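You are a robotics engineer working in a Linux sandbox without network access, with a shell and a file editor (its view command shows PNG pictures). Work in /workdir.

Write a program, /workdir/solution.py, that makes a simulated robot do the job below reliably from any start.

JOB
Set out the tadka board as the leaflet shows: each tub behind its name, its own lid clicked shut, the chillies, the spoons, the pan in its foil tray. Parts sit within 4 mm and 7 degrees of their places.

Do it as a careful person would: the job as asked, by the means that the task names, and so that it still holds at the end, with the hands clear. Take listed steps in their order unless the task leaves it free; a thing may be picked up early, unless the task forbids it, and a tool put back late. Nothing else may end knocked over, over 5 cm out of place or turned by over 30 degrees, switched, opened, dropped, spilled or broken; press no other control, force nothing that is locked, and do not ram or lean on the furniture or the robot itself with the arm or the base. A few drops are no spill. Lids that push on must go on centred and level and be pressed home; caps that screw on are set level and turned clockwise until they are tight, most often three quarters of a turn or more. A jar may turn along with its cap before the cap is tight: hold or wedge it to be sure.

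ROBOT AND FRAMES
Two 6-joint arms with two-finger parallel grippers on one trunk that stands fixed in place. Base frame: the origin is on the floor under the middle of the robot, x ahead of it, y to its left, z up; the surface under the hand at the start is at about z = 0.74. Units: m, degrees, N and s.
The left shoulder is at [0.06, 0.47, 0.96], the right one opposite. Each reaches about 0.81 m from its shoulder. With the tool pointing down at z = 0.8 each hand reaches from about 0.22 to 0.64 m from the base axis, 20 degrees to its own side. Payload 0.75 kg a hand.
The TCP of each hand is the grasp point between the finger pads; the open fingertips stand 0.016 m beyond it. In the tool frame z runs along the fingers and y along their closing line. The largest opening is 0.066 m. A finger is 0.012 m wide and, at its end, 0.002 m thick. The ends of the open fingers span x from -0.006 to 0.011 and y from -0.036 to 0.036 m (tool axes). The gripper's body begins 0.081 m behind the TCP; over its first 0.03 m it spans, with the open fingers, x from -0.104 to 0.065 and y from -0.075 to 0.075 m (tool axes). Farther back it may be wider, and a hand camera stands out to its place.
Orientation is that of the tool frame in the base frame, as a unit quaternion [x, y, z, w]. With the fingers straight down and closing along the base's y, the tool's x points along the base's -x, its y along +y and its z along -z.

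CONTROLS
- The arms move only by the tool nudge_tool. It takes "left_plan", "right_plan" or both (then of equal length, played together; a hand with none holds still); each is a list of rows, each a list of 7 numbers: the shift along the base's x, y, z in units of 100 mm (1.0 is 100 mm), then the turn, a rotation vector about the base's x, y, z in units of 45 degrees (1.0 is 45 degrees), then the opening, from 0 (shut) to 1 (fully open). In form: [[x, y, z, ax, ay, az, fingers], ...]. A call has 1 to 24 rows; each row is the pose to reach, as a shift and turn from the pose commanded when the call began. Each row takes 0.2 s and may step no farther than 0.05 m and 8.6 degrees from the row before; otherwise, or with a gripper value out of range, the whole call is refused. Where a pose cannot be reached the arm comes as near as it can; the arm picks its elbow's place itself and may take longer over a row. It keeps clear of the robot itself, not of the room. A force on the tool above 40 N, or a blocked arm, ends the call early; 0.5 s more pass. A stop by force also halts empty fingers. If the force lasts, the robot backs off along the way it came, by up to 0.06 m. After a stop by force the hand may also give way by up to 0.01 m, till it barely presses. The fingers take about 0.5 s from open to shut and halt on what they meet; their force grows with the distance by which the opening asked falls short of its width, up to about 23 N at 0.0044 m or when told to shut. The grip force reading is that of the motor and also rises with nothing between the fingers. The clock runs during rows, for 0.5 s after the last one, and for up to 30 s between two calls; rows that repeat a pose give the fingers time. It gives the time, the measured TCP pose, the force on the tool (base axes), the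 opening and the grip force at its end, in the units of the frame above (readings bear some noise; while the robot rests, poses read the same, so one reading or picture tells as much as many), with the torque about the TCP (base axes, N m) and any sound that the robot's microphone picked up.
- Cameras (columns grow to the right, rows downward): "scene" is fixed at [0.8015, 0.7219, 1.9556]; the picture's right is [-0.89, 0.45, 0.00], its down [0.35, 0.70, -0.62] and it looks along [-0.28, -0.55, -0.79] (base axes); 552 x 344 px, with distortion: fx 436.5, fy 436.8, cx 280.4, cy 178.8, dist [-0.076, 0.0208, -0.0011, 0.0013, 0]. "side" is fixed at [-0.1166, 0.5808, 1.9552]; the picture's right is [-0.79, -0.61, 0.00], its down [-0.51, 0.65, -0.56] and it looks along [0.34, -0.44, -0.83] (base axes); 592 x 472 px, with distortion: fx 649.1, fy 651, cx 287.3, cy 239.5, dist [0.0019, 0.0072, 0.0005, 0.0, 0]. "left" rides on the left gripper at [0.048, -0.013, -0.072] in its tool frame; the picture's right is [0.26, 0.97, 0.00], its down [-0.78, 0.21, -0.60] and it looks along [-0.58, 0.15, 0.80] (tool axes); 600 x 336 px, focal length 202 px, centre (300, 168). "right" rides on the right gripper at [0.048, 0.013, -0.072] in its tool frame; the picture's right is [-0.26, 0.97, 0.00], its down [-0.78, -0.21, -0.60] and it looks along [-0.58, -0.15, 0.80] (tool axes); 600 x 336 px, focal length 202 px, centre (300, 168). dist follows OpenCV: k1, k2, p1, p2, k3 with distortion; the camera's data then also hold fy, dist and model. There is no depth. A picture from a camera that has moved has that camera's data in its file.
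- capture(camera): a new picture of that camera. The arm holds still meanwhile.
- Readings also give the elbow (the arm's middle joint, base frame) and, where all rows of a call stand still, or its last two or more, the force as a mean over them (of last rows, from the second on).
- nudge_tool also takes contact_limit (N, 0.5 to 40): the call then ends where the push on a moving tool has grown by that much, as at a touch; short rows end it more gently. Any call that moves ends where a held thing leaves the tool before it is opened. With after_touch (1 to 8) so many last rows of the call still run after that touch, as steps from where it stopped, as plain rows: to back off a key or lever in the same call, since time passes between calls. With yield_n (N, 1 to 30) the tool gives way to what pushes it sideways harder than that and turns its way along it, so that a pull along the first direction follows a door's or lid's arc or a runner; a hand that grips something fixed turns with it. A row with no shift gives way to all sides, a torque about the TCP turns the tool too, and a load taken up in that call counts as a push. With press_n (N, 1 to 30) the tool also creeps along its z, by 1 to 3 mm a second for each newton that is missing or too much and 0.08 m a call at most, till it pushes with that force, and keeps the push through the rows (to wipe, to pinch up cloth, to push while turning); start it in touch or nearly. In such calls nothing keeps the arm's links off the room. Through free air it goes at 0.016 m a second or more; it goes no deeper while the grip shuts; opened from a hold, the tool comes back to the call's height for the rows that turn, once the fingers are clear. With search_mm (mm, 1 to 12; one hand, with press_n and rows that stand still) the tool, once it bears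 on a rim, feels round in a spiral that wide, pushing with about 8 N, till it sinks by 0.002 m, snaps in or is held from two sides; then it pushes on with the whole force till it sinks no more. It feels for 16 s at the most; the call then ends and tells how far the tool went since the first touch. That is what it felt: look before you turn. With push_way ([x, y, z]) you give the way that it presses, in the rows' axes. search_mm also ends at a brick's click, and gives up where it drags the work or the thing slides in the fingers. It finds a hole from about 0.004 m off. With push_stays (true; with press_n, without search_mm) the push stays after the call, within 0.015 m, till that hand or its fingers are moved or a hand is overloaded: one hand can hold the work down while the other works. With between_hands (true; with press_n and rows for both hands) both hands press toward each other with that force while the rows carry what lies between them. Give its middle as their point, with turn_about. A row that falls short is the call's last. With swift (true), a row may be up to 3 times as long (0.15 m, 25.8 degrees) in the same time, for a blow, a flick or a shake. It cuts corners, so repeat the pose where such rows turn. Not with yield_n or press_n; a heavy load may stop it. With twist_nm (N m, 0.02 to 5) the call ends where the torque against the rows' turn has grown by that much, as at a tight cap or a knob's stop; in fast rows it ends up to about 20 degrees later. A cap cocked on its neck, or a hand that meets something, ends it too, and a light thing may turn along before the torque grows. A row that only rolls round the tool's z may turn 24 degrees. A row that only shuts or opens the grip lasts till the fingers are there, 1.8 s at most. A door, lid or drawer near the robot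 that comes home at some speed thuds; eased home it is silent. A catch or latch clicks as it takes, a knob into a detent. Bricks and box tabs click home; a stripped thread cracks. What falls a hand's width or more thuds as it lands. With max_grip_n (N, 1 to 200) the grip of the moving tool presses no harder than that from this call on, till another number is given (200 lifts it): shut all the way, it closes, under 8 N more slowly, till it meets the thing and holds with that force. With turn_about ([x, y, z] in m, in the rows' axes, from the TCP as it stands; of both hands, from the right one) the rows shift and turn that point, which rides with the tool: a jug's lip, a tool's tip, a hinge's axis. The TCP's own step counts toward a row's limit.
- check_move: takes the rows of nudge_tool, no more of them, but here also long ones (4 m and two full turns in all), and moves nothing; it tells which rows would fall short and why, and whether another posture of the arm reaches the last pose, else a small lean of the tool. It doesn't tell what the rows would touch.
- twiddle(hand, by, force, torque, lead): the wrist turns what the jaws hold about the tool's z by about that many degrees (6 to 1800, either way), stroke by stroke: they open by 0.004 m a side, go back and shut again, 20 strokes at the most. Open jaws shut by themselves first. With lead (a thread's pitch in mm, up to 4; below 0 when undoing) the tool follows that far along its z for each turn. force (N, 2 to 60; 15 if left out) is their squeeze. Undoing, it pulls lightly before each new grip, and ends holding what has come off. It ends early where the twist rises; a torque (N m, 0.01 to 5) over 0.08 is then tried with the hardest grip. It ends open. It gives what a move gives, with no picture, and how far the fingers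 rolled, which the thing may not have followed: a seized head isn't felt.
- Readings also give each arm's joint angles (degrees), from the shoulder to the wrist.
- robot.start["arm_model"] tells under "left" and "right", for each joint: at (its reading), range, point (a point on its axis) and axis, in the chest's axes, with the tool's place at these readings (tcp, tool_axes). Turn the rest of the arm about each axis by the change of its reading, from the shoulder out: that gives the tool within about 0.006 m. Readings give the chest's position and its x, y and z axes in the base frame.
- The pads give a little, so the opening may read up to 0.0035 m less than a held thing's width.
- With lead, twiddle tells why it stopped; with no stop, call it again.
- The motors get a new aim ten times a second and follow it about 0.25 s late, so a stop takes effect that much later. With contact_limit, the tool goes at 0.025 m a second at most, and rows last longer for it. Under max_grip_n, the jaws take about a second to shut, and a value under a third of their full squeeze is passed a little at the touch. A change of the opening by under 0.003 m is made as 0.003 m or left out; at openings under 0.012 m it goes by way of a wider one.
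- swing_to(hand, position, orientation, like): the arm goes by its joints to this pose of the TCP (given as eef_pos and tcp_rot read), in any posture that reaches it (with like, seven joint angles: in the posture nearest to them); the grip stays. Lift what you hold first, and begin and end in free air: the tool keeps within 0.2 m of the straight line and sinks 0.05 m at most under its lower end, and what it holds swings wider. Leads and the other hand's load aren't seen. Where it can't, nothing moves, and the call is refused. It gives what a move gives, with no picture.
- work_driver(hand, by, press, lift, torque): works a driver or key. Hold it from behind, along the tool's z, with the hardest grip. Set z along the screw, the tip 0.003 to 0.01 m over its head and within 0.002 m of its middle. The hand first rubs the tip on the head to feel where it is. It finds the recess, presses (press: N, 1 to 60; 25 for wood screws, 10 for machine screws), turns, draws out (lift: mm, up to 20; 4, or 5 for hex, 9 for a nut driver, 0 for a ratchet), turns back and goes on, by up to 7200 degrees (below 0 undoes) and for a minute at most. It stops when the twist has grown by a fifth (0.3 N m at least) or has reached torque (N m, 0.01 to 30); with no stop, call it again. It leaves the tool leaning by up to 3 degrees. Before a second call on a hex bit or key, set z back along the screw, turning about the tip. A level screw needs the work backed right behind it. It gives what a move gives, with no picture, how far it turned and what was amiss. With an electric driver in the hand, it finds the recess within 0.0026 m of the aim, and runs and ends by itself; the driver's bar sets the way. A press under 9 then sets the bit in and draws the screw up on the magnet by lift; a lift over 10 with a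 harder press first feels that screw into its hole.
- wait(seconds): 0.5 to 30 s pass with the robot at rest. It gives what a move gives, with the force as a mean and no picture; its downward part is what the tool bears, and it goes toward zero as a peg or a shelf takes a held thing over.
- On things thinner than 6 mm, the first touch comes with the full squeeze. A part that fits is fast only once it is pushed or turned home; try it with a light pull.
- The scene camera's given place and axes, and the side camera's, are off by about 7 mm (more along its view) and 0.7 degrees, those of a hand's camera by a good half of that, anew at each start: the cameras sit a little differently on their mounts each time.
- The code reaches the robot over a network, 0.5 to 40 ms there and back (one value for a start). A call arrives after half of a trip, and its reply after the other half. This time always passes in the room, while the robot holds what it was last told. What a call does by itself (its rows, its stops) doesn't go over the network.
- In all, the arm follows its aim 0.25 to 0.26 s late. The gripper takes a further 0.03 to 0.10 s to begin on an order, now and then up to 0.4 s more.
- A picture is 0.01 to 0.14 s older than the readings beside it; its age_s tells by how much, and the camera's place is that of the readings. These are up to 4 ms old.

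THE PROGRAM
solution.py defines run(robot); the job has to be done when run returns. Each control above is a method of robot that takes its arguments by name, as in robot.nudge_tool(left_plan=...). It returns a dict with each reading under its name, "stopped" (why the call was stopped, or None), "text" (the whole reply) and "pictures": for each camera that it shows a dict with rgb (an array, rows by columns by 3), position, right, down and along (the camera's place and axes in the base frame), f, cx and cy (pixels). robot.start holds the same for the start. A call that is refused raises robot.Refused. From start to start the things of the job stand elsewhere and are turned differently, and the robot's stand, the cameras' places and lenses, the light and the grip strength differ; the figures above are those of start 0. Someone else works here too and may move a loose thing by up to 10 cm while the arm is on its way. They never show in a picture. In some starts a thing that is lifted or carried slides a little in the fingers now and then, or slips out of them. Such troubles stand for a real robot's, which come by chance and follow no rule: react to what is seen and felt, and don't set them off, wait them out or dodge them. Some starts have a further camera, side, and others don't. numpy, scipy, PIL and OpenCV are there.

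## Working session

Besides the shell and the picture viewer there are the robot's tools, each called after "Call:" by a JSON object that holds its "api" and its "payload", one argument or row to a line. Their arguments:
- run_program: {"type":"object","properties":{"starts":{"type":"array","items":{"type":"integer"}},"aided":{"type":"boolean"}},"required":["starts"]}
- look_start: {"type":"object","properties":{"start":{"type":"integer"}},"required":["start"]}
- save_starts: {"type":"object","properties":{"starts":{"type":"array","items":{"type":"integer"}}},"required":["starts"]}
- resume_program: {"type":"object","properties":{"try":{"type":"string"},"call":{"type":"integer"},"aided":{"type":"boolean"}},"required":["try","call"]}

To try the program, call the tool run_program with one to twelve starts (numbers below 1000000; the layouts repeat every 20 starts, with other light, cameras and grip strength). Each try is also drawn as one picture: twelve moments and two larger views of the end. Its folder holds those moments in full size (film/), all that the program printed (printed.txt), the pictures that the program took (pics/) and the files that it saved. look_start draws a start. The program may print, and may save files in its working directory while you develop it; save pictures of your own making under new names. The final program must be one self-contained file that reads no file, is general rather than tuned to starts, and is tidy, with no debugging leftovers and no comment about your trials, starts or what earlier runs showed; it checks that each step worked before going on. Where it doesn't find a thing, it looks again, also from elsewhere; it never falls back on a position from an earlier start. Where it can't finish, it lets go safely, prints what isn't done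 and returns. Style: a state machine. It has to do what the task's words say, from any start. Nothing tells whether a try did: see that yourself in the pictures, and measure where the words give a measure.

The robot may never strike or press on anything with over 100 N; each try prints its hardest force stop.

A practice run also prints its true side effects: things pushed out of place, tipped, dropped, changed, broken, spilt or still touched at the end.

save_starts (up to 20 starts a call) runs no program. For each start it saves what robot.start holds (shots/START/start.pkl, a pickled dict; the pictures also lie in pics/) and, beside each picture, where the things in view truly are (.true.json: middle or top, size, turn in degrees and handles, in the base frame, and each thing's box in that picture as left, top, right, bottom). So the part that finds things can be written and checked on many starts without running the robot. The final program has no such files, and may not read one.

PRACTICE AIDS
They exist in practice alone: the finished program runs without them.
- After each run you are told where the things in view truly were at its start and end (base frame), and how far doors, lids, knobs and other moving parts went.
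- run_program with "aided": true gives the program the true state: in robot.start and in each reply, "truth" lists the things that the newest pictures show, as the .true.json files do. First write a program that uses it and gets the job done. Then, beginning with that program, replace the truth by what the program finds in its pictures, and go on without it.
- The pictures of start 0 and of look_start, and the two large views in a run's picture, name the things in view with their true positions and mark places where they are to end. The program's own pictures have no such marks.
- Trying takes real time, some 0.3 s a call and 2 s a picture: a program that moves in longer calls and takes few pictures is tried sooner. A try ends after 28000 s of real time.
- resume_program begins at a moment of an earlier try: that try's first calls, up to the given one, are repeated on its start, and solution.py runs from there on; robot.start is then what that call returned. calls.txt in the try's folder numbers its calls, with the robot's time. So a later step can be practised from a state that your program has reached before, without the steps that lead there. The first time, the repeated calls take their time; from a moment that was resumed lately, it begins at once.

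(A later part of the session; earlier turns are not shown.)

```bash
cd /workdir/dev && python3 - <<'E'
from util import *
for run in ('012_start0','014_start40','015_start41'):
    L=pickle.load(open(f'/workdir/runs/{run}/log.pkl','rb')); last=None; out=[]
    for i,(n,k,r) in enumerate(L):
        t=truth_of(r,'foil'); b=truth_of(r,'board')
        if t and b:
            s=((apply(inverse(board_truth([b])),t['centre'])/MM-[-73,-60,0]).round(0).tolist(),t['yaw']-b['yaw'],t['tilt'],t['foot_top_z'])
            if s!=last and abs(s[0][0])<20: out.append(f'{i} {s}')
            last=s
    print(run,*out[:26],sep='\n  ')
v=vw('015_start41',61); print(v.r['part'])
ims=[]
for run,ns in (('015_start41',(3,4,13,14,39,40,41,42,50,55,60)),):
    cal=snap(run,1).calibration
    for n in ns:
        R,L,F=rec(run); 
        if 'board' not in R[n-1] or R[n-1]['board'] is None: continue
        v=vw(run,n); B=v.r['board']; c=apply(B,(*RECESS,0))
        if v.shows(v.project(c)):
            im=planeview(v,B@pose((*RECESS,0)),-80,80,-80,80,k=3,grid=0)
            for a in np.arange(0,360,5)*DEG: cv2.circle(im,(int(240+189*math.cos(a)),int(240-189*math.sin(a))),1,(0,255,0),-1)
            text(im,str(n)); ims.append(im)
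sheet('p',ims[:6],3)
E
```

```text
012_start0
  94 ([-1.0, -7.0, 29.0], -2.0, 1, [0.78, 0.809])
  96 ([0.0, -2.0, 16.0], -1.0, 1, [0.768, 0.797])
  98 ([3.0, 1.0, 22.0], -1.0, 1, [0.773, 0.802])
  99 ([2.0, -1.0, 21.0], -1.0, 1, [0.772, 0.802])
  100 ([0.0, -1.0, 19.0], -1.0, 1, [0.77, 0.801])
  101 ([0.0, -1.0, 20.0], -1.0, 1, [0.771, 0.801])
  102 ([0.0, -2.0, 11.0], -2.0, 1, [0.761, 0.792])
  104 ([2.0, 0.0, 8.0], -2.0, 1, [0.759, 0.789])
  106 ([3.0, -0.0, 5.0], -2.0, 4, [0.752, 0.79])
  108 ([-2.0, 7.0, 8.0], 5.0, 9, [0.75, 0.798])
  110 ([-2.0, 4.0, 7.0], 4.0, 8, [0.75, 0.797])
  125 ([3.0, 1.0, 6.0], 1.0, 7, [0.75, 0.795])
  137 ([3.0, 1.0, 6.0], 1.0, 7, [0.75, 0.794])
  139 ([3.0, 1.0, 6.0], 1.0, 7, [0.749, 0.794])
  141 ([3.0, 1.0, 6.0], 1.0, 7, [0.75, 0.795])
014_start40
015_start41
  225 ([1.0, -3.0, 26.0], 270.0, 2, [0.776, 0.808])
  227 ([1.0, -2.0, 22.0], -90.0, 4, [0.768, 0.807])
  229 ([1.0, -2.0, 15.0], -89.0, 4, [0.761, 0.801])
  230 ([1.0, -1.0, 11.0], -90.0, 4, [0.757, 0.797])
  231 ([0.0, -1.0, 6.0], -90.0, 5, [0.751, 0.792])
  232 ([0.0, -1.0, 6.0], 270.0, 6, [0.751, 0.793])
  233 ([0.0, -1.0, 5.0], 269.0, 5, [0.75, 0.792])
  234 ([1.0, -1.0, 5.0], 269.0, 5, [0.75, 0.791])
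  267 ([1.0, -1.0, 5.0], 269.0, 6, [0.751, 0.791])
  268 ([1.0, -1.0, 5.0], 269.0, 5, [0.751, 0.791])
  280 ([1.0, -1.0, 5.0], 269.0, 6, [0.75, 0.791])
  281 ([1.0, -1.0, 5.0], 269.0, 5, [0.75, 0.791])
  292 ([1.0, -1.0, 5.0], 268.0, 5, [0.75, 0.791])
  319 ([1.0, -1.0, 5.0], 268.0, 5, [0.751, 0.791])
  320 ([1.0, -1.0, 5.0], 268.0, 5, [0.75, 0.791])
  332 ([1.0, -1.0, 4.0], 268.0, 5, [0.75, 0.791])
  333 ([1.0, -1.0, 5.0], 268.0, 5, [0.75, 0.791])
  345 ([1.0, -1.0, 4.0], 268.0, 5, [0.75, 0.791])
  360 ([1.0, -1.0, 4.0], 267.0, 5, [0.75, 0.791])
  361 ([1.0, -1.0, 5.0], 267.0, 5, [0.75, 0.791])
  386 ([1.0, -1.0, 4.0], 267.0, 5, [0.75, 0.791])
  387 ([1.0, -1.0, 5.0], 267.0, 5, [0.75, 0.791])
  397 ([1.0, -1.0, 4.0], 267.0, 5, [0.75, 0.791])
  398 ([1.0, -1.0, 4.0], 267.0, 5, [0.75, 0.79])
  399 ([1.0, -1.0, 4.0], 267.0, 5, [0.75, 0.791])
  411 ([1.0, -1.0, 4.0], 267.0, 5, [0.75, 0.79])
foil tray
```

View /workdir/view/p.png

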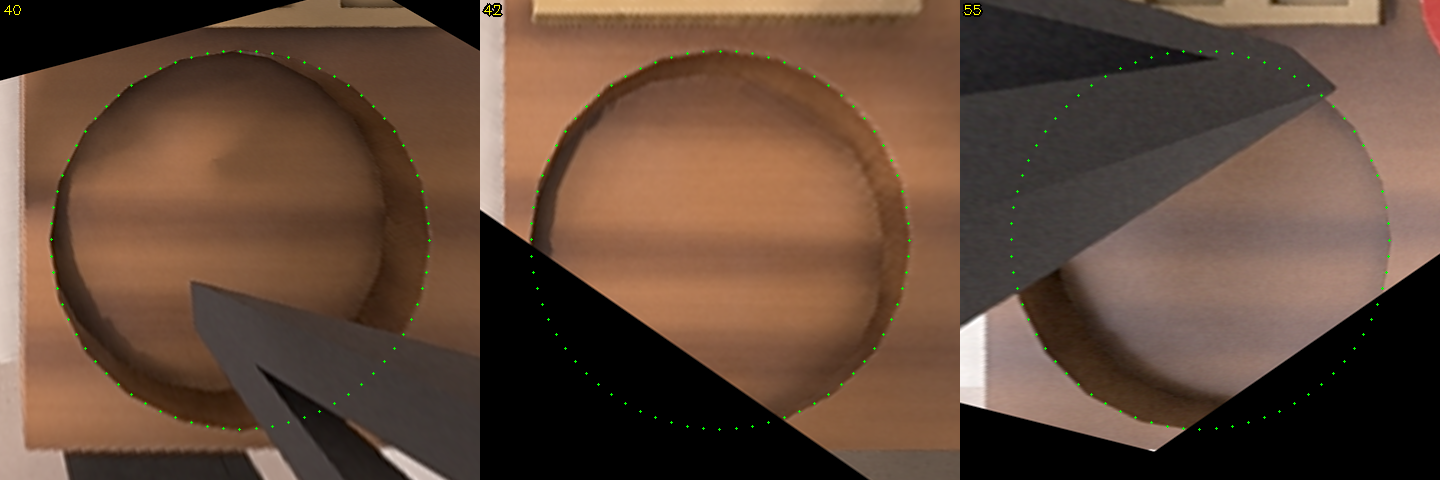

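```bash
cd /workdir/dev && python3 - <<'E'
from util import *
for run in ('015_start41',):
  R,L,F=rec(run)
  for n,r in enumerate(R,1):
    if r['held'] is None or n>80: continue
    nm={'cumin tub':'cumin tub','red lid':'red lid','right chilli':'chilli','foil tray':'foil','pan':'pan'}[r['part']]
    rep=L[r['call']][2]; tool=r['tool']; th=make(r['part']); nxt=R[n]['held'] if R[n]['held'] is not None else None
    c=[t for t in rep.get('truth') or [] if nm in t['name']]
    if not c: print(n,nm,'none'); continue
    t=min(c,key=lambda t:norm(np.array(t['centre'])-tool[:3,3])); mid=th.middle*[1,1,1]
    f=lambda H: f"{(tool[:3,:3].T@(apply(tool@H,mid)-t['centre'])/MM).round(1)} tilt {tilt_of(tool@H)/DEG:.1f} yaw {yaw_of(tool@H)/DEG:.0f}"
    print(n,nm,'truth tilt',t['tilt'],'yaw',t['yaw'],'| taken',f(r['taken']),'| before',f(r['held']))
E
```

```text
44 cumin tub truth tilt 0 yaw -90.0 | taken [ 0.7 -2.   0.1] tilt 0.3 yaw -89 | before [ 0.7 -2.   0.1] tilt 0.3 yaw -89
45 cumin tub truth tilt 0 yaw -98.0 | taken [ 1.3 -1.8  0.5] tilt 0.5 yaw -97 | before [ 2.  -1.6 -0.6] tilt 0.1 yaw -90
46 cumin tub truth tilt 0 yaw -96.0 | taken [ 1.2 -1.3  0.6] tilt 0.3 yaw -95 | before [ 2.  -1.  -0.6] tilt 0.2 yaw -90
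47 cumin tub truth tilt 2 yaw -97.0 | taken [ 0.6 -2.   1.2] tilt 1.6 yaw -96 | before [ 1.2 -1.8 -0.2] tilt 0.2 yaw -90
48 cumin tub truth tilt 1 yaw -95.0 | taken [ 0.8 -1.9  0.2] tilt 0.5 yaw -94 | before [ 1.4 -1.7 -0.7] tilt 0.4 yaw -90
49 cumin tub truth tilt 1 yaw -97.0 | taken [ 1.1 -2.2  0.5] tilt 0.8 yaw -96 | before [ 1.7 -2.  -0.9] tilt 0.4 yaw -90
52 red lid none
53 red lid none
57 chilli truth tilt 0 yaw -100.0 | taken [-0.6  0.4  1. ] tilt 0.0 yaw -102 | before [-0.6  0.4  1. ] tilt 0.0 yaw -102
58 chilli truth tilt 1 yaw 1.0 | taken [ 0.9 -1.6  1.8] tilt 0.3 yaw -0 | before [ 0.9 -1.6  1.8] tilt 0.3 yaw -0
59 chilli truth tilt 2 yaw 1.0 | taken [ 0.4 -1.6  1. ] tilt 1.3 yaw -0 | before [ 0.5 -1.7  1.3] tilt 0.3 yaw 0
63 foil truth tilt 0 yaw -93.0 | taken [-2.6 -1.8  1.8] tilt 0.4 yaw -0 | before [-2.6 -1.8  1.8] tilt 0.4 yaw -0
64 foil truth tilt 2 yaw 180.0 | taken [ 0.4  0.5 -0.1] tilt 0.2 yaw -90 | before [ 0.4  0.5 -0.1] tilt 0.2 yaw -90
65 foil truth tilt 4 yaw -180.0 | taken [0.6 0.8 0.3] tilt 2.3 yaw -89 | before [2.1 1.5 3.2] tilt 0.2 yaw -90
75 pan truth tilt 0 yaw -179.0 | taken [1.8 1.8 1.2] tilt 0.3 yaw -180 | before [1.8 1.8 1.2] tilt 0.3 yaw -180
76 pan truth tilt 1 yaw -179.0 | taken [2.  1.8 1. ] tilt 0.9 yaw 180 | before [1.8 1.1 1. ] tilt 0.2 yaw -179
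```

```bash
cd /workdir/dev && cat > fo1.py <<'E'
from util import *
ims=[]
for run,ns in (('015_start41',(63,64,65)),('017_start41',(3,4,5))):
  R,L,F=rec(run); base=R[ns[0]-1]['taken']; th=Foil()
  for n in ns:
    r=R[n-1]; v=vw(run,n); tool=r['tool']; t=truth_of(L[r['call']][2],'foil'); tip=apply(tool,FINGERTIP); axes=np.kron(np.eye(2),tool[:3,:3])
    if n==ns[0]: lee=spread([0,0,2*DEG],[1*MM,1*MM,.3*MM]); sw=range(-15,16,3)
    else: lee=axes@spread(np.array([.4,.4,1.5])*DEG,np.array([1.5,.5,2])*MM)@axes.T; sw=range(-9,10,3)
    fits=[fit_outline([v],th.shape,spun(tool@base,s*DEG,tip),lee,tip) for s in sw]
    f=max(fits,key=lambda f:f.merit)
    print(n,' '.join(f'{s}:{wrap(yaw_of(f.place)-yaw_of(tool@base))/DEG:.0f}/{f.merit:.0f}' for s,f in zip(sw,fits)),'|',(tool[:3,:3].T@(apply(f.place,th.middle)-t['centre'])/MM).round(1),f'{f.share:.2f}')
    im=canvas(v,1.1,.9); o=th.shape(apply(inverse(f.place),v.eye)).placed(f.place); o=o[v.sees(o.points)]; dots(im,v.project(o.points),1.1,(255,0,0)); ims.append(upright(im))
sheet('p',[ims[k] for k in (0,3,1,4)],2)
E
python3 fo1.py
```

```text
63 -15:-15/14 -12:-11/25 -9:-10/24 -6:-5/20 -3:-2/16 0:-0/19 3:4/14 6:6/7 9:10/13 12:13/16 15:15/13 | [ 7.7  0.5 -2.1] 0.69
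64 -9:-9/13 -6:-6/25 -3:-3/16 0:-0/14 3:3/17 6:6/14 9:9/18 | [ 4.3 -0.1 -3. ] 0.64
65 -9:-9/22 -6:-6/18 -3:-3/28 0:-0/25 3:3/16 6:6/11 9:9/9 | [ 1.9 -0.2 -0.1] 0.67
3 -15:-15/13 -12:-11/23 -9:-9/28 -6:-6/22 -3:-2/17 0:-1/12 3:3/14 6:6/13 9:10/14 12:11/11 15:15/12 | [ 7.4 -1.1 -1.8] 0.71
4 -9:-9/19 -6:-6/20 -3:-3/18 0:-0/22 3:3/16 6:6/10 9:9/16 | [ 0.2 -0.6 -1. ] 0.60
5 -9:-9/15 -6:-6/16 -3:-3/18 0:-0/18 3:3/17 6:6/9 9:9/15 | [ 1.8  0.1 -1.1] 0.53
```

View /workdir/view/p.png

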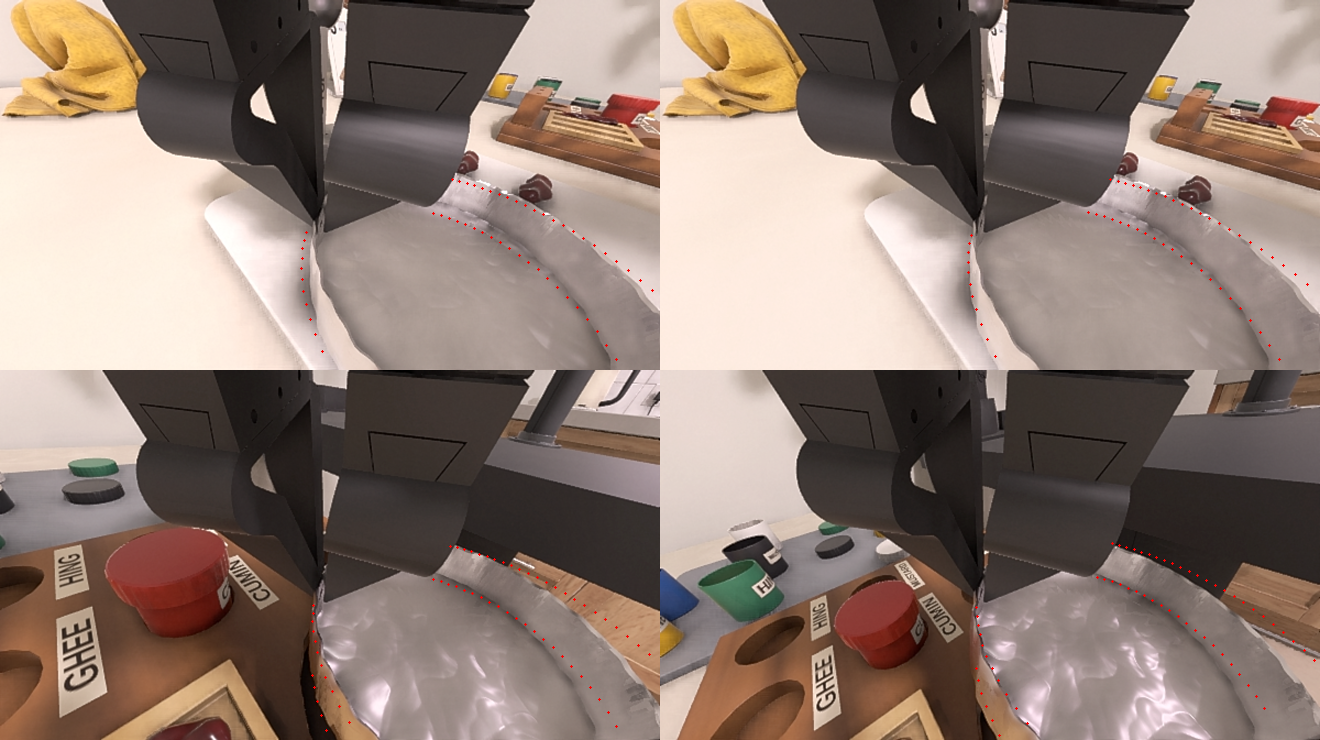

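```bash
cd /workdir/dev && cat > fo2.py <<'E'
from util import *
ims=[]
run='017_start41'; R,L,F=rec(run)
def cyl(v,c,r):
    a=np.arange(0,360,.33)*DEG; z=np.arange(36,-6,-.33)*MM
    P=c+r*MM*bearings(a)[None]+z[:,None,None]*UP; px=v.project(P); im=v.sample(v.rgb,px,cv2.INTER_CUBIC,cv2.BORDER_CONSTANT)
    lo,hi=np.percentile(im[im.max(2)>90],[2,99]); im=(np.clip((im-lo)/(hi-lo),0,1)*255).astype(np.uint8)
    for h in (0,27): im[round((36-h)*3),::6]=(255,0,0)
    return im
for rn,n,c in (('017_start41',1,(.505,.426,.749)),('017_start41',2,(.505,.426,.749)),('017_start41',3,(.507,.427,.749))):
    v=vw(rn,n); im=cyl(v,np.array(c),60); text(im,str(n)); ims.append(im)
V=views('009_start20','foil'); t=[t for t in shot_truth(0) if 'foil' in t['name']][0]
for v in V[:4]: ims.append(cyl(v,truth_pose(t)[:3,3],60))
sheet('p',ims,1)
E
python3 fo2.py
```

```text
(no output)
```

View /workdir/view/p.png

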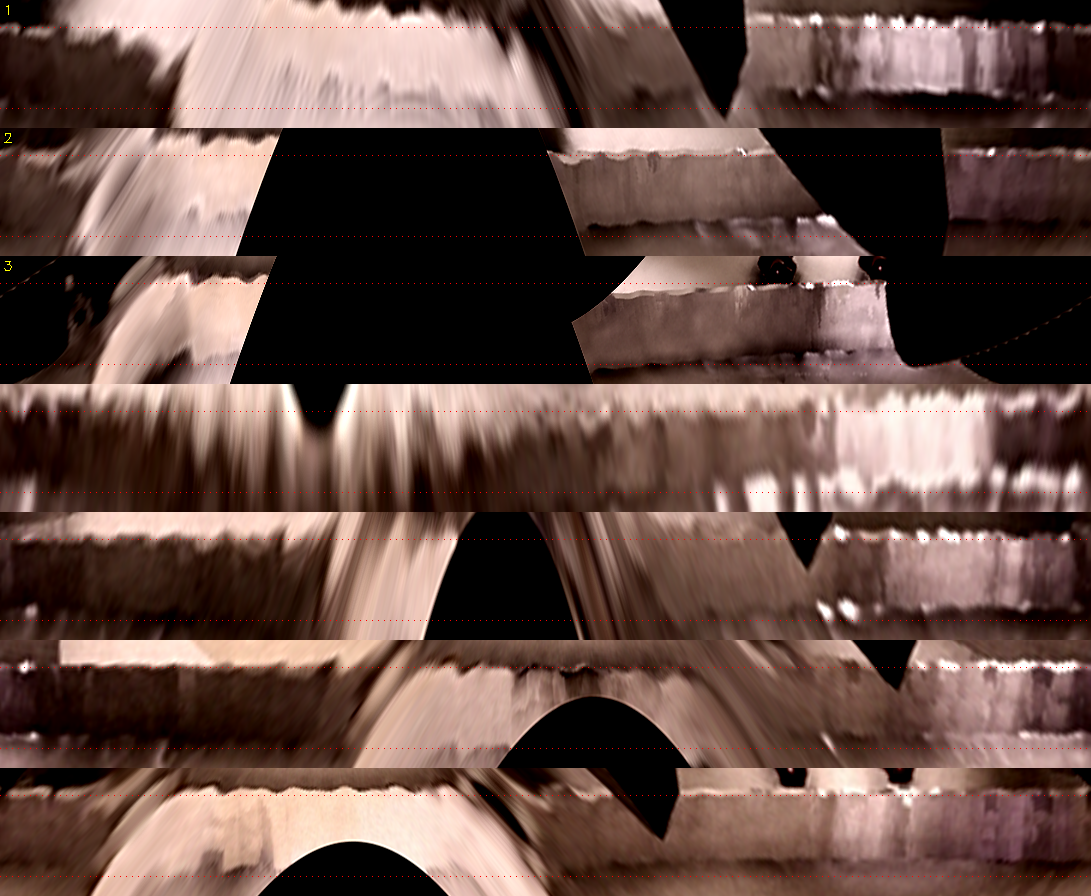

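```bash
cd /workdir; ls; wc -l src/*.py
```

```text
dev
exp
log.txt
pics
runs
shots
solution.py
src
src_v1
src_v2
start0
tools
view
   183 src/10_geometry.py
   356 src/20_vision.py
    72 src/24_gripper.py
    42 src/25_board.py
   337 src/26_things.py
   331 src/30_arm.py
    76 src/40_find.py
   133 src/45_scene.py
   136 src/50_plan.py
    82 src/55_drag.py
   414 src/60_job.py
  2162 total
```

```bash
cd /workdir; cat src/60_job.py
```

```text
# ----------------------------------------------------------------------------------------------
# The job, as a state machine.
# ----------------------------------------------------------------------------------------------
class State(enum.Enum):
    SURVEY = "look over the table, calibrate the arms and find the things"
    BRING_BOARD = "slide the board to where both hands reach it well"
    CHOOSE = "take up the next part of the leaflet"
    FIND = "look for a part that is not where it was thought to be"
    PLAN = "choose the hand, the grasp and the way"
    APPROACH = "go over the part and look at it from close by"
    GRASP = "take the part"
    CARRY = "bring it over its place"
    SET_DOWN = "lower it into its place and let go"
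    PRESS = "press a lid till it clicks"
    CHECK = "see that the part sits where it should"
    INSPECT = "look the whole board over"
    RECOVER = "come to a safe stand after a setback"
    FINISH = "take the hands away and report"
    END = "nothing more"


# Places of the right tool (x, y, z, heading, lean) that between them show its half of the table.
LOOKOUTS = ((0.37, -0.11, 1.00, 20, 10), (0.43, -0.09, 0.94, 80, 15), (0.41, -0.15, 0.93, -20, 30),
            (0.47, -0.11, 0.93, 45, 25), (0.31, -0.33, 0.97, 0, 5), (0.42, -0.33, 0.96, 0, 15),
            (0.54, -0.33, 0.96, 0, 20), (0.51, -0.43, 0.96, 80, 15), (0.51, -0.27, 0.96, -70, 15),
            (0.55, -0.31, 0.96, 140, 5))
PARKED = (0.30, -0.40, 1.05, -20, 0)
PRESS_FORCES, PRESS_GAPE = (10, 16, 22, 28, 34), 20 * MM
NUDGES = np.array([(0, 0), (0, 1.2), (0, -1.2), (0, 2.4), (0, -2.4), (1.6, 0), (-1.6, 0), (0, 3.6), (0, -3.6)]) * MM
MOST_TRIES = 9


def mirrored(hand, x, y, z, heading, lean):
    side = -SIDES[hand]
    return pose((x, side * y, z), tool_rotation(side * heading * DEG, lean * DEG))


class Job:
    def __init__(self, robot):
        self.robot = robot
        self.calibration = Calibration(robot.start)
        self.arms = [Arm(robot, hand, self.calibration) for hand in SIDES]
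        self.scene = Scene(self.calibration)
        self.part = self.transfer = self.held = self.taken = None
        self.tries = collections.Counter()

    def run(self):
        state = State.SURVEY
        while state is not State.END:
            try:
                state = getattr(self, state.name.lower())()
            except (Setback, self.robot.Refused) as setback:
                print(f"Setback on trying to {state.value} ({self.part.name if self.part else 'board'}): {setback}")
                self.tries[State.RECOVER] += 1
                stuck = state is State.FINISH or self.tries[State.RECOVER] > 60
                state = State.END if stuck and state is State.FINISH else State.FINISH if stuck else State.RECOVER

    # Moving and looking -----------------------------------------------------------------------
    def way(self, arm, target, extra=()):
        carried = [] if self.held is None else [self.part]
        load = apply(self.held, self.part.load) if carried else ()
        solids = self.scene.supports() + self.scene.obstacles(*carried) + list(extra)
        return route(arm, arm.tool, target, solids, max(arm.width, arm.opening), load)

    def travel(self, arm, target, extra=()):
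        way = self.way(arm, target, extra)
        if way is None:
            raise Setback("there is no clear way")
        arm.move(*way, stride=0.035 if self.held is None else 0.025)

    def park(self, *arms):
        for arm in arms:
            target = mirrored(arm.hand, *PARKED)
            if norm(arm.tool[:3, 3] - target[:3, 3]) > 0.03:
                self.travel(arm, target)

    def take_turn(self, arm):
        """Gives the table to this arm, with its fingers open."""
        self.park(*(other for other in self.arms if other is not arm))
        arm.opening = FULL_OPENING

    def look(self, arm):
        view = arm.view(arm.picture(), arm.q)
        self.scene.watch_board(view)
        return view

    def look_at(self, point, heading, distance=0.2, leans=(20, 35, 5)):
        """A view of the point from as near this heading as the nearer hand can have it: a list of one or none."""
        arm = min(self.arms, key=lambda arm: norm(point - shoulder(arm.hand))) if self.transfer is None else self.transfer.arm
        self.take_turn(arm)
        for turn, lean in itertools.product((0, 20, -20, 40, -40, 60, -60), leans):
            tool = viewpoint(point, heading + turn * DEG, lean * DEG, distance)
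            if slack(arm.joints(tool)) > 12 * DEG and self.way(arm, tool):
                self.travel(arm, tool)
                return [self.look(arm)]
        return []

    def overview(self):
        """For a part too large to be seen whole from where it is taken, a view from farther off."""
        if not self.part.large:
            return []
        heading = heading_of(self.transfer.arm.hand, self.part.place @ self.transfer.grasp)
        return self.look_at(apply(self.part.place, 0.02 * UP), heading, 0.19, (10, 25, -5))

    def tour(self):
        """Views of the whole table, each time from somewhat other places."""
        self.tries[State.SURVEY] += 1
        offset = 0.03 * min(1, self.tries[State.SURVEY] - 1) * bearings(2.4 * self.tries[State.SURVEY])
        views = []
        for arm in sorted(self.arms, key=lambda arm: -norm(arm.tool[:3, 3] - mirrored(arm.hand, *PARKED)[:3, 3])):
            self.take_turn(arm)
            shots = []
            for lookout in LOOKOUTS:
                tool = shifted(mirrored(arm.hand, *lookout), offset)
                while slack(arm.joints(tool)) < 10 * DEG and tool[0, 3] > 0.3:
                    tool = shifted(tool, 0.01 * unit((shoulder(arm.hand) - tool[:3, 3]) * (1, 1, 0)))
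                if self.way(arm, tool):
                    self.travel(arm, tool)
                    shots.append((arm.picture(), arm.q))
            if self.tries[State.SURVEY] == 1:
                arm.calibrate_mount([picture for picture, _ in shots])
            for shot in shots:
                views.append(arm.view(*shot))
                self.scene.watch_board(views[-1])
        for view in views:
            view.camera = self.calibration.camera(view.hand, view.q)
        return views

    # Holding a part ---------------------------------------------------------------------------
    def holds(self):
        arm, girth = self.transfer.arm, self.part.girth
        return arm.opening == 0 and max(0.4 * girth, girth - 6 * MM) < arm.width < self.part.gape - 4 * MM

    def tools_in(self, nudge=(0.0, 0.0)):
        """The tool's poses on the held part's way into its target."""
        if not self.holds():
            raise Setback("it has slipped out")
        stages = self.part.way_in(apply(inverse(self.held), FINGERTIP))
        return self.scene.board.place @ shifted(self.transfer.target, (*nudge, 0)) @ np.array(stages) @ inverse(self.held)

    def see_held(self, swivels=(0,)):
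        """Looks how the part lies in the fingers now."""
        arm, part = self.transfer.arm, self.part
        part.place = arm.tool @ self.held
        view = self.look(arm)
        tool, tip = arm.tool, apply(arm.tool, FINGERTIP)
        axes = np.kron(np.eye(2), tool[:3, :3])
        leeway = axes @ spread(np.array([1.2, 4, 1.2]) * DEG, np.array([3, 0.6, 3]) * MM) @ axes.T
        leeway[2, 2] += (np.ptp(part.swivels) * DEG / 15) ** 2
        fit = max((fit_outline([view], part.shape, spun(tool @ self.taken, turn * DEG, tip), leeway, tip, 20, tries=3)
                   for turn in swivels), key=lambda fit: fit.merit)
        if fit.share > 0.6 and fit.seen > 12:
            self.held = inverse(tool) @ fit.place
            if isinstance(part, Tub):
                turn = part.label_turn(fit.place, [view], [])
                if part.legible and abs(turn) < 25 * DEG:
                    self.held = self.held @ pose(rotation=rot_z(turn))

    def lower(self, nudge):
        """Lowers the part till it is in or stands on something; gives its height over its target."""
        arm = self.transfer.arm
        tools = self.tools_in(nudge)
        for tool in tools[1:]:
            arm.move(tool, stride=0.007, free=False)
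            if arm.tool[2, 3] - tool[2, 3] > 8 * MM:
                break
        return arm.tool[2, 3] - tools[-1][2, 3] + self.part.drop

    def let_go(self, arm, gape):
        arm.set_opening(gape, rows=2)
        self.held = None
        self.calibration.loosen_board(0.5 * MM)
        arm.move(backed(arm.tool, 0.015), backed(arm.tool, STANDOFF), stride=0.02)

    # The states -------------------------------------------------------------------------------
    def survey(self):
        views = self.tour()
        if self.scene.board.place is None:
            return State.SURVEY if self.tries[State.SURVEY] < 3 else State.FINISH
        self.scene.search_all(views)
        self.scene.fence_off()
        return State.CHOOSE

    def bring_board(self):
        self.tries[State.BRING_BOARD] += 1
        board, planner = self.scene.board, BoardPlanner(self.scene, self.arms)
        way = planner.way()
        grips = way and planner.grips(way)
        if not grips:
            self.tries[State.BRING_BOARD] = MOST_TRIES
            return State.CHOOSE
        grasps, way = grips
        self.take_turn(self.arms[0])
        for arm, grasp in zip(self.arms, grasps):
            arm.opening = FULL_OPENING
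            self.travel(arm, backed(board.place @ grasp, STANDOFF))
            self.look(arm)
        if norm(twist_between(way[0], board.place)[3:]) > 8 * MM:
            return State.CHOOSE
        for arm, grasp in zip(self.arms, grasps):
            arm.set_opening(board.gape)
            arm.move(board.place @ grasp, stride=0.015, free=False)
            if not arm.settle(board.place @ grasp, 2.5 * MM, 3 * MM, tries=1):
                raise Setback("the fingers did not get round its wall")
        for arm in self.arms:
            arm.set_opening(0.0, rows=2, max_grip_n=30)
            if arm.width < 3 * MM:
                raise Setback("the fingers missed its wall")
        grasps = [inverse(way[0]) @ arm.tool for arm in self.arms]
        move_together(self.arms, [np.array(way[1:]) @ grasp for grasp in grasps])
        for arm in self.arms:
            arm.relax()
        felt = blend(*(arm.tool @ inverse(grasp) for arm, grasp in zip(self.arms, grasps)), 0.5)
        self.calibration.loosen_board(8 * MM, felt)
        self.scene.board_moved(self.calibration.board)
        for arm in self.arms:
            arm.set_opening(board.gape, rows=2)
        for arm in self.arms:
            self.let_go(arm, board.gape)
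            arm.set_opening(FULL_OPENING)
            self.look(arm)
        self.park(*self.arms[1:])
        self.look_at(board.place[:3, 3] + (0, 0.02, 0), -50 * DEG, 0.26)
        return State.CHOOSE

    def open_parts(self):
        """The parts of the leaflet's first unfinished step that can still be done."""
        for step in self.scene.steps:
            parts = [part for part in step if not part.done and self.tries[part] < MOST_TRIES
                     and (part.base is None or part.base.done)]
            if parts:
                return parts
        return []

    def choose(self):
        self.transfer = self.part = None
        for thing in (*self.scene.parts, self.scene.holder):
            if thing.place is None and self.tries[thing, State.FIND] < 3:
                self.part = thing
                return State.FIND
        if self.tries[State.BRING_BOARD] < 5 and not any(part.done for part in self.scene.parts):
            return State.BRING_BOARD
        parts = self.open_parts()
        if not parts:
            return State.INSPECT
        self.part = min(parts, key=lambda part: self.tries[part, State.PLAN])
        if self.part.place is None:
            self.tries[self.part] = MOST_TRIES
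            return State.CHOOSE
        return State.PLAN

    def find(self):
        thing = self.part
        self.tries[thing, State.FIND] += 1
        if thing.last_seen is not None:
            views, area = [], area_round(thing.last_seen, 0.15)
            for heading in (0, 70, -70):
                views += self.look_at(thing.last_seen, heading * DEG, 0.27)
            self.scene.search(thing, views, area)
            thing.last_seen = None
        else:
            self.scene.search_all(self.tour())
        if thing.place is not None:
            self.tries[thing, State.FIND] = 0
        return State.CHOOSE

    def plan(self):
        self.tries[self.part, State.PLAN] += 1
        if self.tries[self.part] >= MOST_TRIES or self.tries[self.part, State.PLAN] > 3 * MOST_TRIES:
            self.tries[self.part] = MOST_TRIES
            return State.CHOOSE
        self.transfer = Planner(self.scene, self.arms, self.part).plan()
        if self.transfer is None:
            raise Setback("no grasp will do")
        return State.APPROACH

    def approach(self):
        arm, part, scene = self.transfer.arm, self.part, self.scene
        planned = part.place
        views = self.overview()
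        self.take_turn(arm)
        self.travel(arm, backed(part.place @ self.transfer.grasp, STANDOFF))
        views.insert(0, self.look(arm))
        if not scene.refit(part, views):
            part.lose()
            return State.CHOOSE
        if not scene.check_neighbours(part, views[0]):
            return State.CHOOSE
        change = twist_between(planned, part.place)
        return State.PLAN if norm(change[3:]) > 8 * MM or norm(change[:3]) > 10 * DEG else State.GRASP

    def grasp(self):
        arm, part, grasp = self.transfer.arm, self.part, self.transfer.grasp
        self.tries[part] += 1
        tool = part.place @ grasp
        arm.set_opening(part.gape)
        arm.move(backed(tool, 0.022), tool, stride=0.015, free=False)
        if not (arm.settle(tool, 1.6 * MM, 2 * MM, tries=2) or arm.settle(tool, 3 * MM, 3.5 * MM, tries=1)):
            raise Setback("the fingers did not get round it")
        arm.set_opening(0.0, rows=2, max_grip_n=part.squeeze)
        if not self.holds():
            raise Setback("the fingers missed it")
        off = twist_between(np.eye(4), inverse(arm.tool) @ tool) * (0, 1, 0, 1, 0, 1)
        self.held = self.taken = twisted(inverse(grasp), off, np.zeros(3))
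        if len(part.swivels) > 1:
            self.see_held(part.swivels)
            self.taken, part.place = self.held, arm.tool @ self.held
        self.transfer.origin = inverse(self.scene.board.place) @ part.place
        arm.sounds.clear()
        arm.move(raised(tool, 0.02), stride=0.012, free=False)
        return State.CARRY

    def carry(self):
        self.travel(self.transfer.arm, raised(self.tools_in()[0], 12 * MM))
        return State.SET_DOWN

    def set_down(self):
        arm, part = self.transfer.arm, self.part
        for nudge in NUDGES:
            for _ in range(3):
                self.see_held()
                above = self.tools_in(nudge)[0]
                near = norm(twist_between(arm.tool, above)[3:]) < 3 * MM
                arm.settle(above)
                if near:
                    break
            if self.lower(nudge) < 5.5 * MM:
                part.place = self.scene.board.place @ self.transfer.target
                self.let_go(arm, part.gape)
                return State.CHECK
            arm.move(above, stride=0.008, free=False)
        raise Setback("it does not go in")

    def press(self):
        arm, lid = self.transfer.arm, self.part
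        self.tries[lid] += 1
        top = apply(lid.place, lid.HEIGHT * UP)
        outward = math.atan2(*(top - shoulder(arm.hand))[1::-1])
        turns, leans = np.radians(list(itertools.product((0, 20, -20), (0, 10, 20, 30, 40, 50)))).T
        tools = np.array([pose(top, tool_rotation(outward + turn, lean)) @ pose(-FINGER_EDGES[1])
                          for turn, lean in zip(turns, leans)])
        scores = ease(arm, tools, PRESS_GAPE, [], self.scene.obstacles(lid, lid.base)) * np.exp(-turns ** 2 - leans)
        if not scores.any():
            raise Setback("the fingers can't get at it")
        tool = tools[scores.argmax()]
        arm.opening = PRESS_GAPE
        self.travel(arm, raised(tool, 0.02))
        arm.settle(raised(tool, 6 * MM), 1 * MM, 2 * MM)
        arm.move(raised(tool, -3 * MM), stride=0.006, free=False)
        for force in PRESS_FORCES:
            arm.push_down(tool, force)
            if arm.clicked():
                break
        arm.move(tool, raised(tool, 0.02), backed(tool, STANDOFF), stride=0.02, free=False)
        self.calibration.loosen_board(1 * MM)
        lid.place = raised(lid.place, -2 * MM * arm.clicked())
        return State.CHECK

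    def check(self):
        arm, part, scene = self.transfer.arm, self.part, self.scene
        arm.set_opening(FULL_OPENING)
        views = [self.look(arm)]
        views = self.overview() + views
        if not scene.refit(part, views):
            part.lose()
            return State.CHOOSE
        if not part.sits(scene.board.place, strict=self.tries[part] < 3):
            return State.PLAN
        if isinstance(part, Lid) and not arm.clicked():
            return State.PRESS if self.tries[part] < MOST_TRIES else State.CHOOSE
        part.done = True
        return State.CHOOSE

    def inspect(self):
        scene, board = self.scene, self.scene.board.place
        views = []
        for x, y in ((0.074, -0.03), (0.074, 0.06), (-0.073, -0.07), (-0.073, 0.07)):
            views += self.look_at(apply(board, (x, y, 0.02)), yaw_of(board) + math.pi / 2, 0.2, (30, 45, 15))
        for part in scene.parts:
            if part.done:
                scene.refit(part, views)
        return State.FINISH

    def recover(self):
        part, transfer = self.part, self.transfer
        self.tries[part] += 1
        if self.held is not None:
            if self.holds() and transfer.target is not transfer.origin:
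                transfer.target = transfer.origin
                return State.CARRY
            if self.holds():
                self.lower(NUDGES[0])
            part.place, self.held = transfer.arm.tool @ self.held, None
            part.lose()
        for arm in self.arms:
            if arm.tool[2, 3] < 0.9:
                arm.relax()
                self.let_go(arm, min(FULL_OPENING, max(arm.opening, arm.width + 10 * MM)))
        return State.CHOOSE

    def finish(self):
        for arm in self.arms:
            arm.opening = FULL_OPENING
            self.park(arm)
        return State.END


def run(robot):
    job = Job(robot)
    job.run()
    missing = [part.name for step in job.scene.steps for part in step if not part.done]
    print("Not done: " + ", ".join(missing) if missing else "The tadka board is set out.")
```

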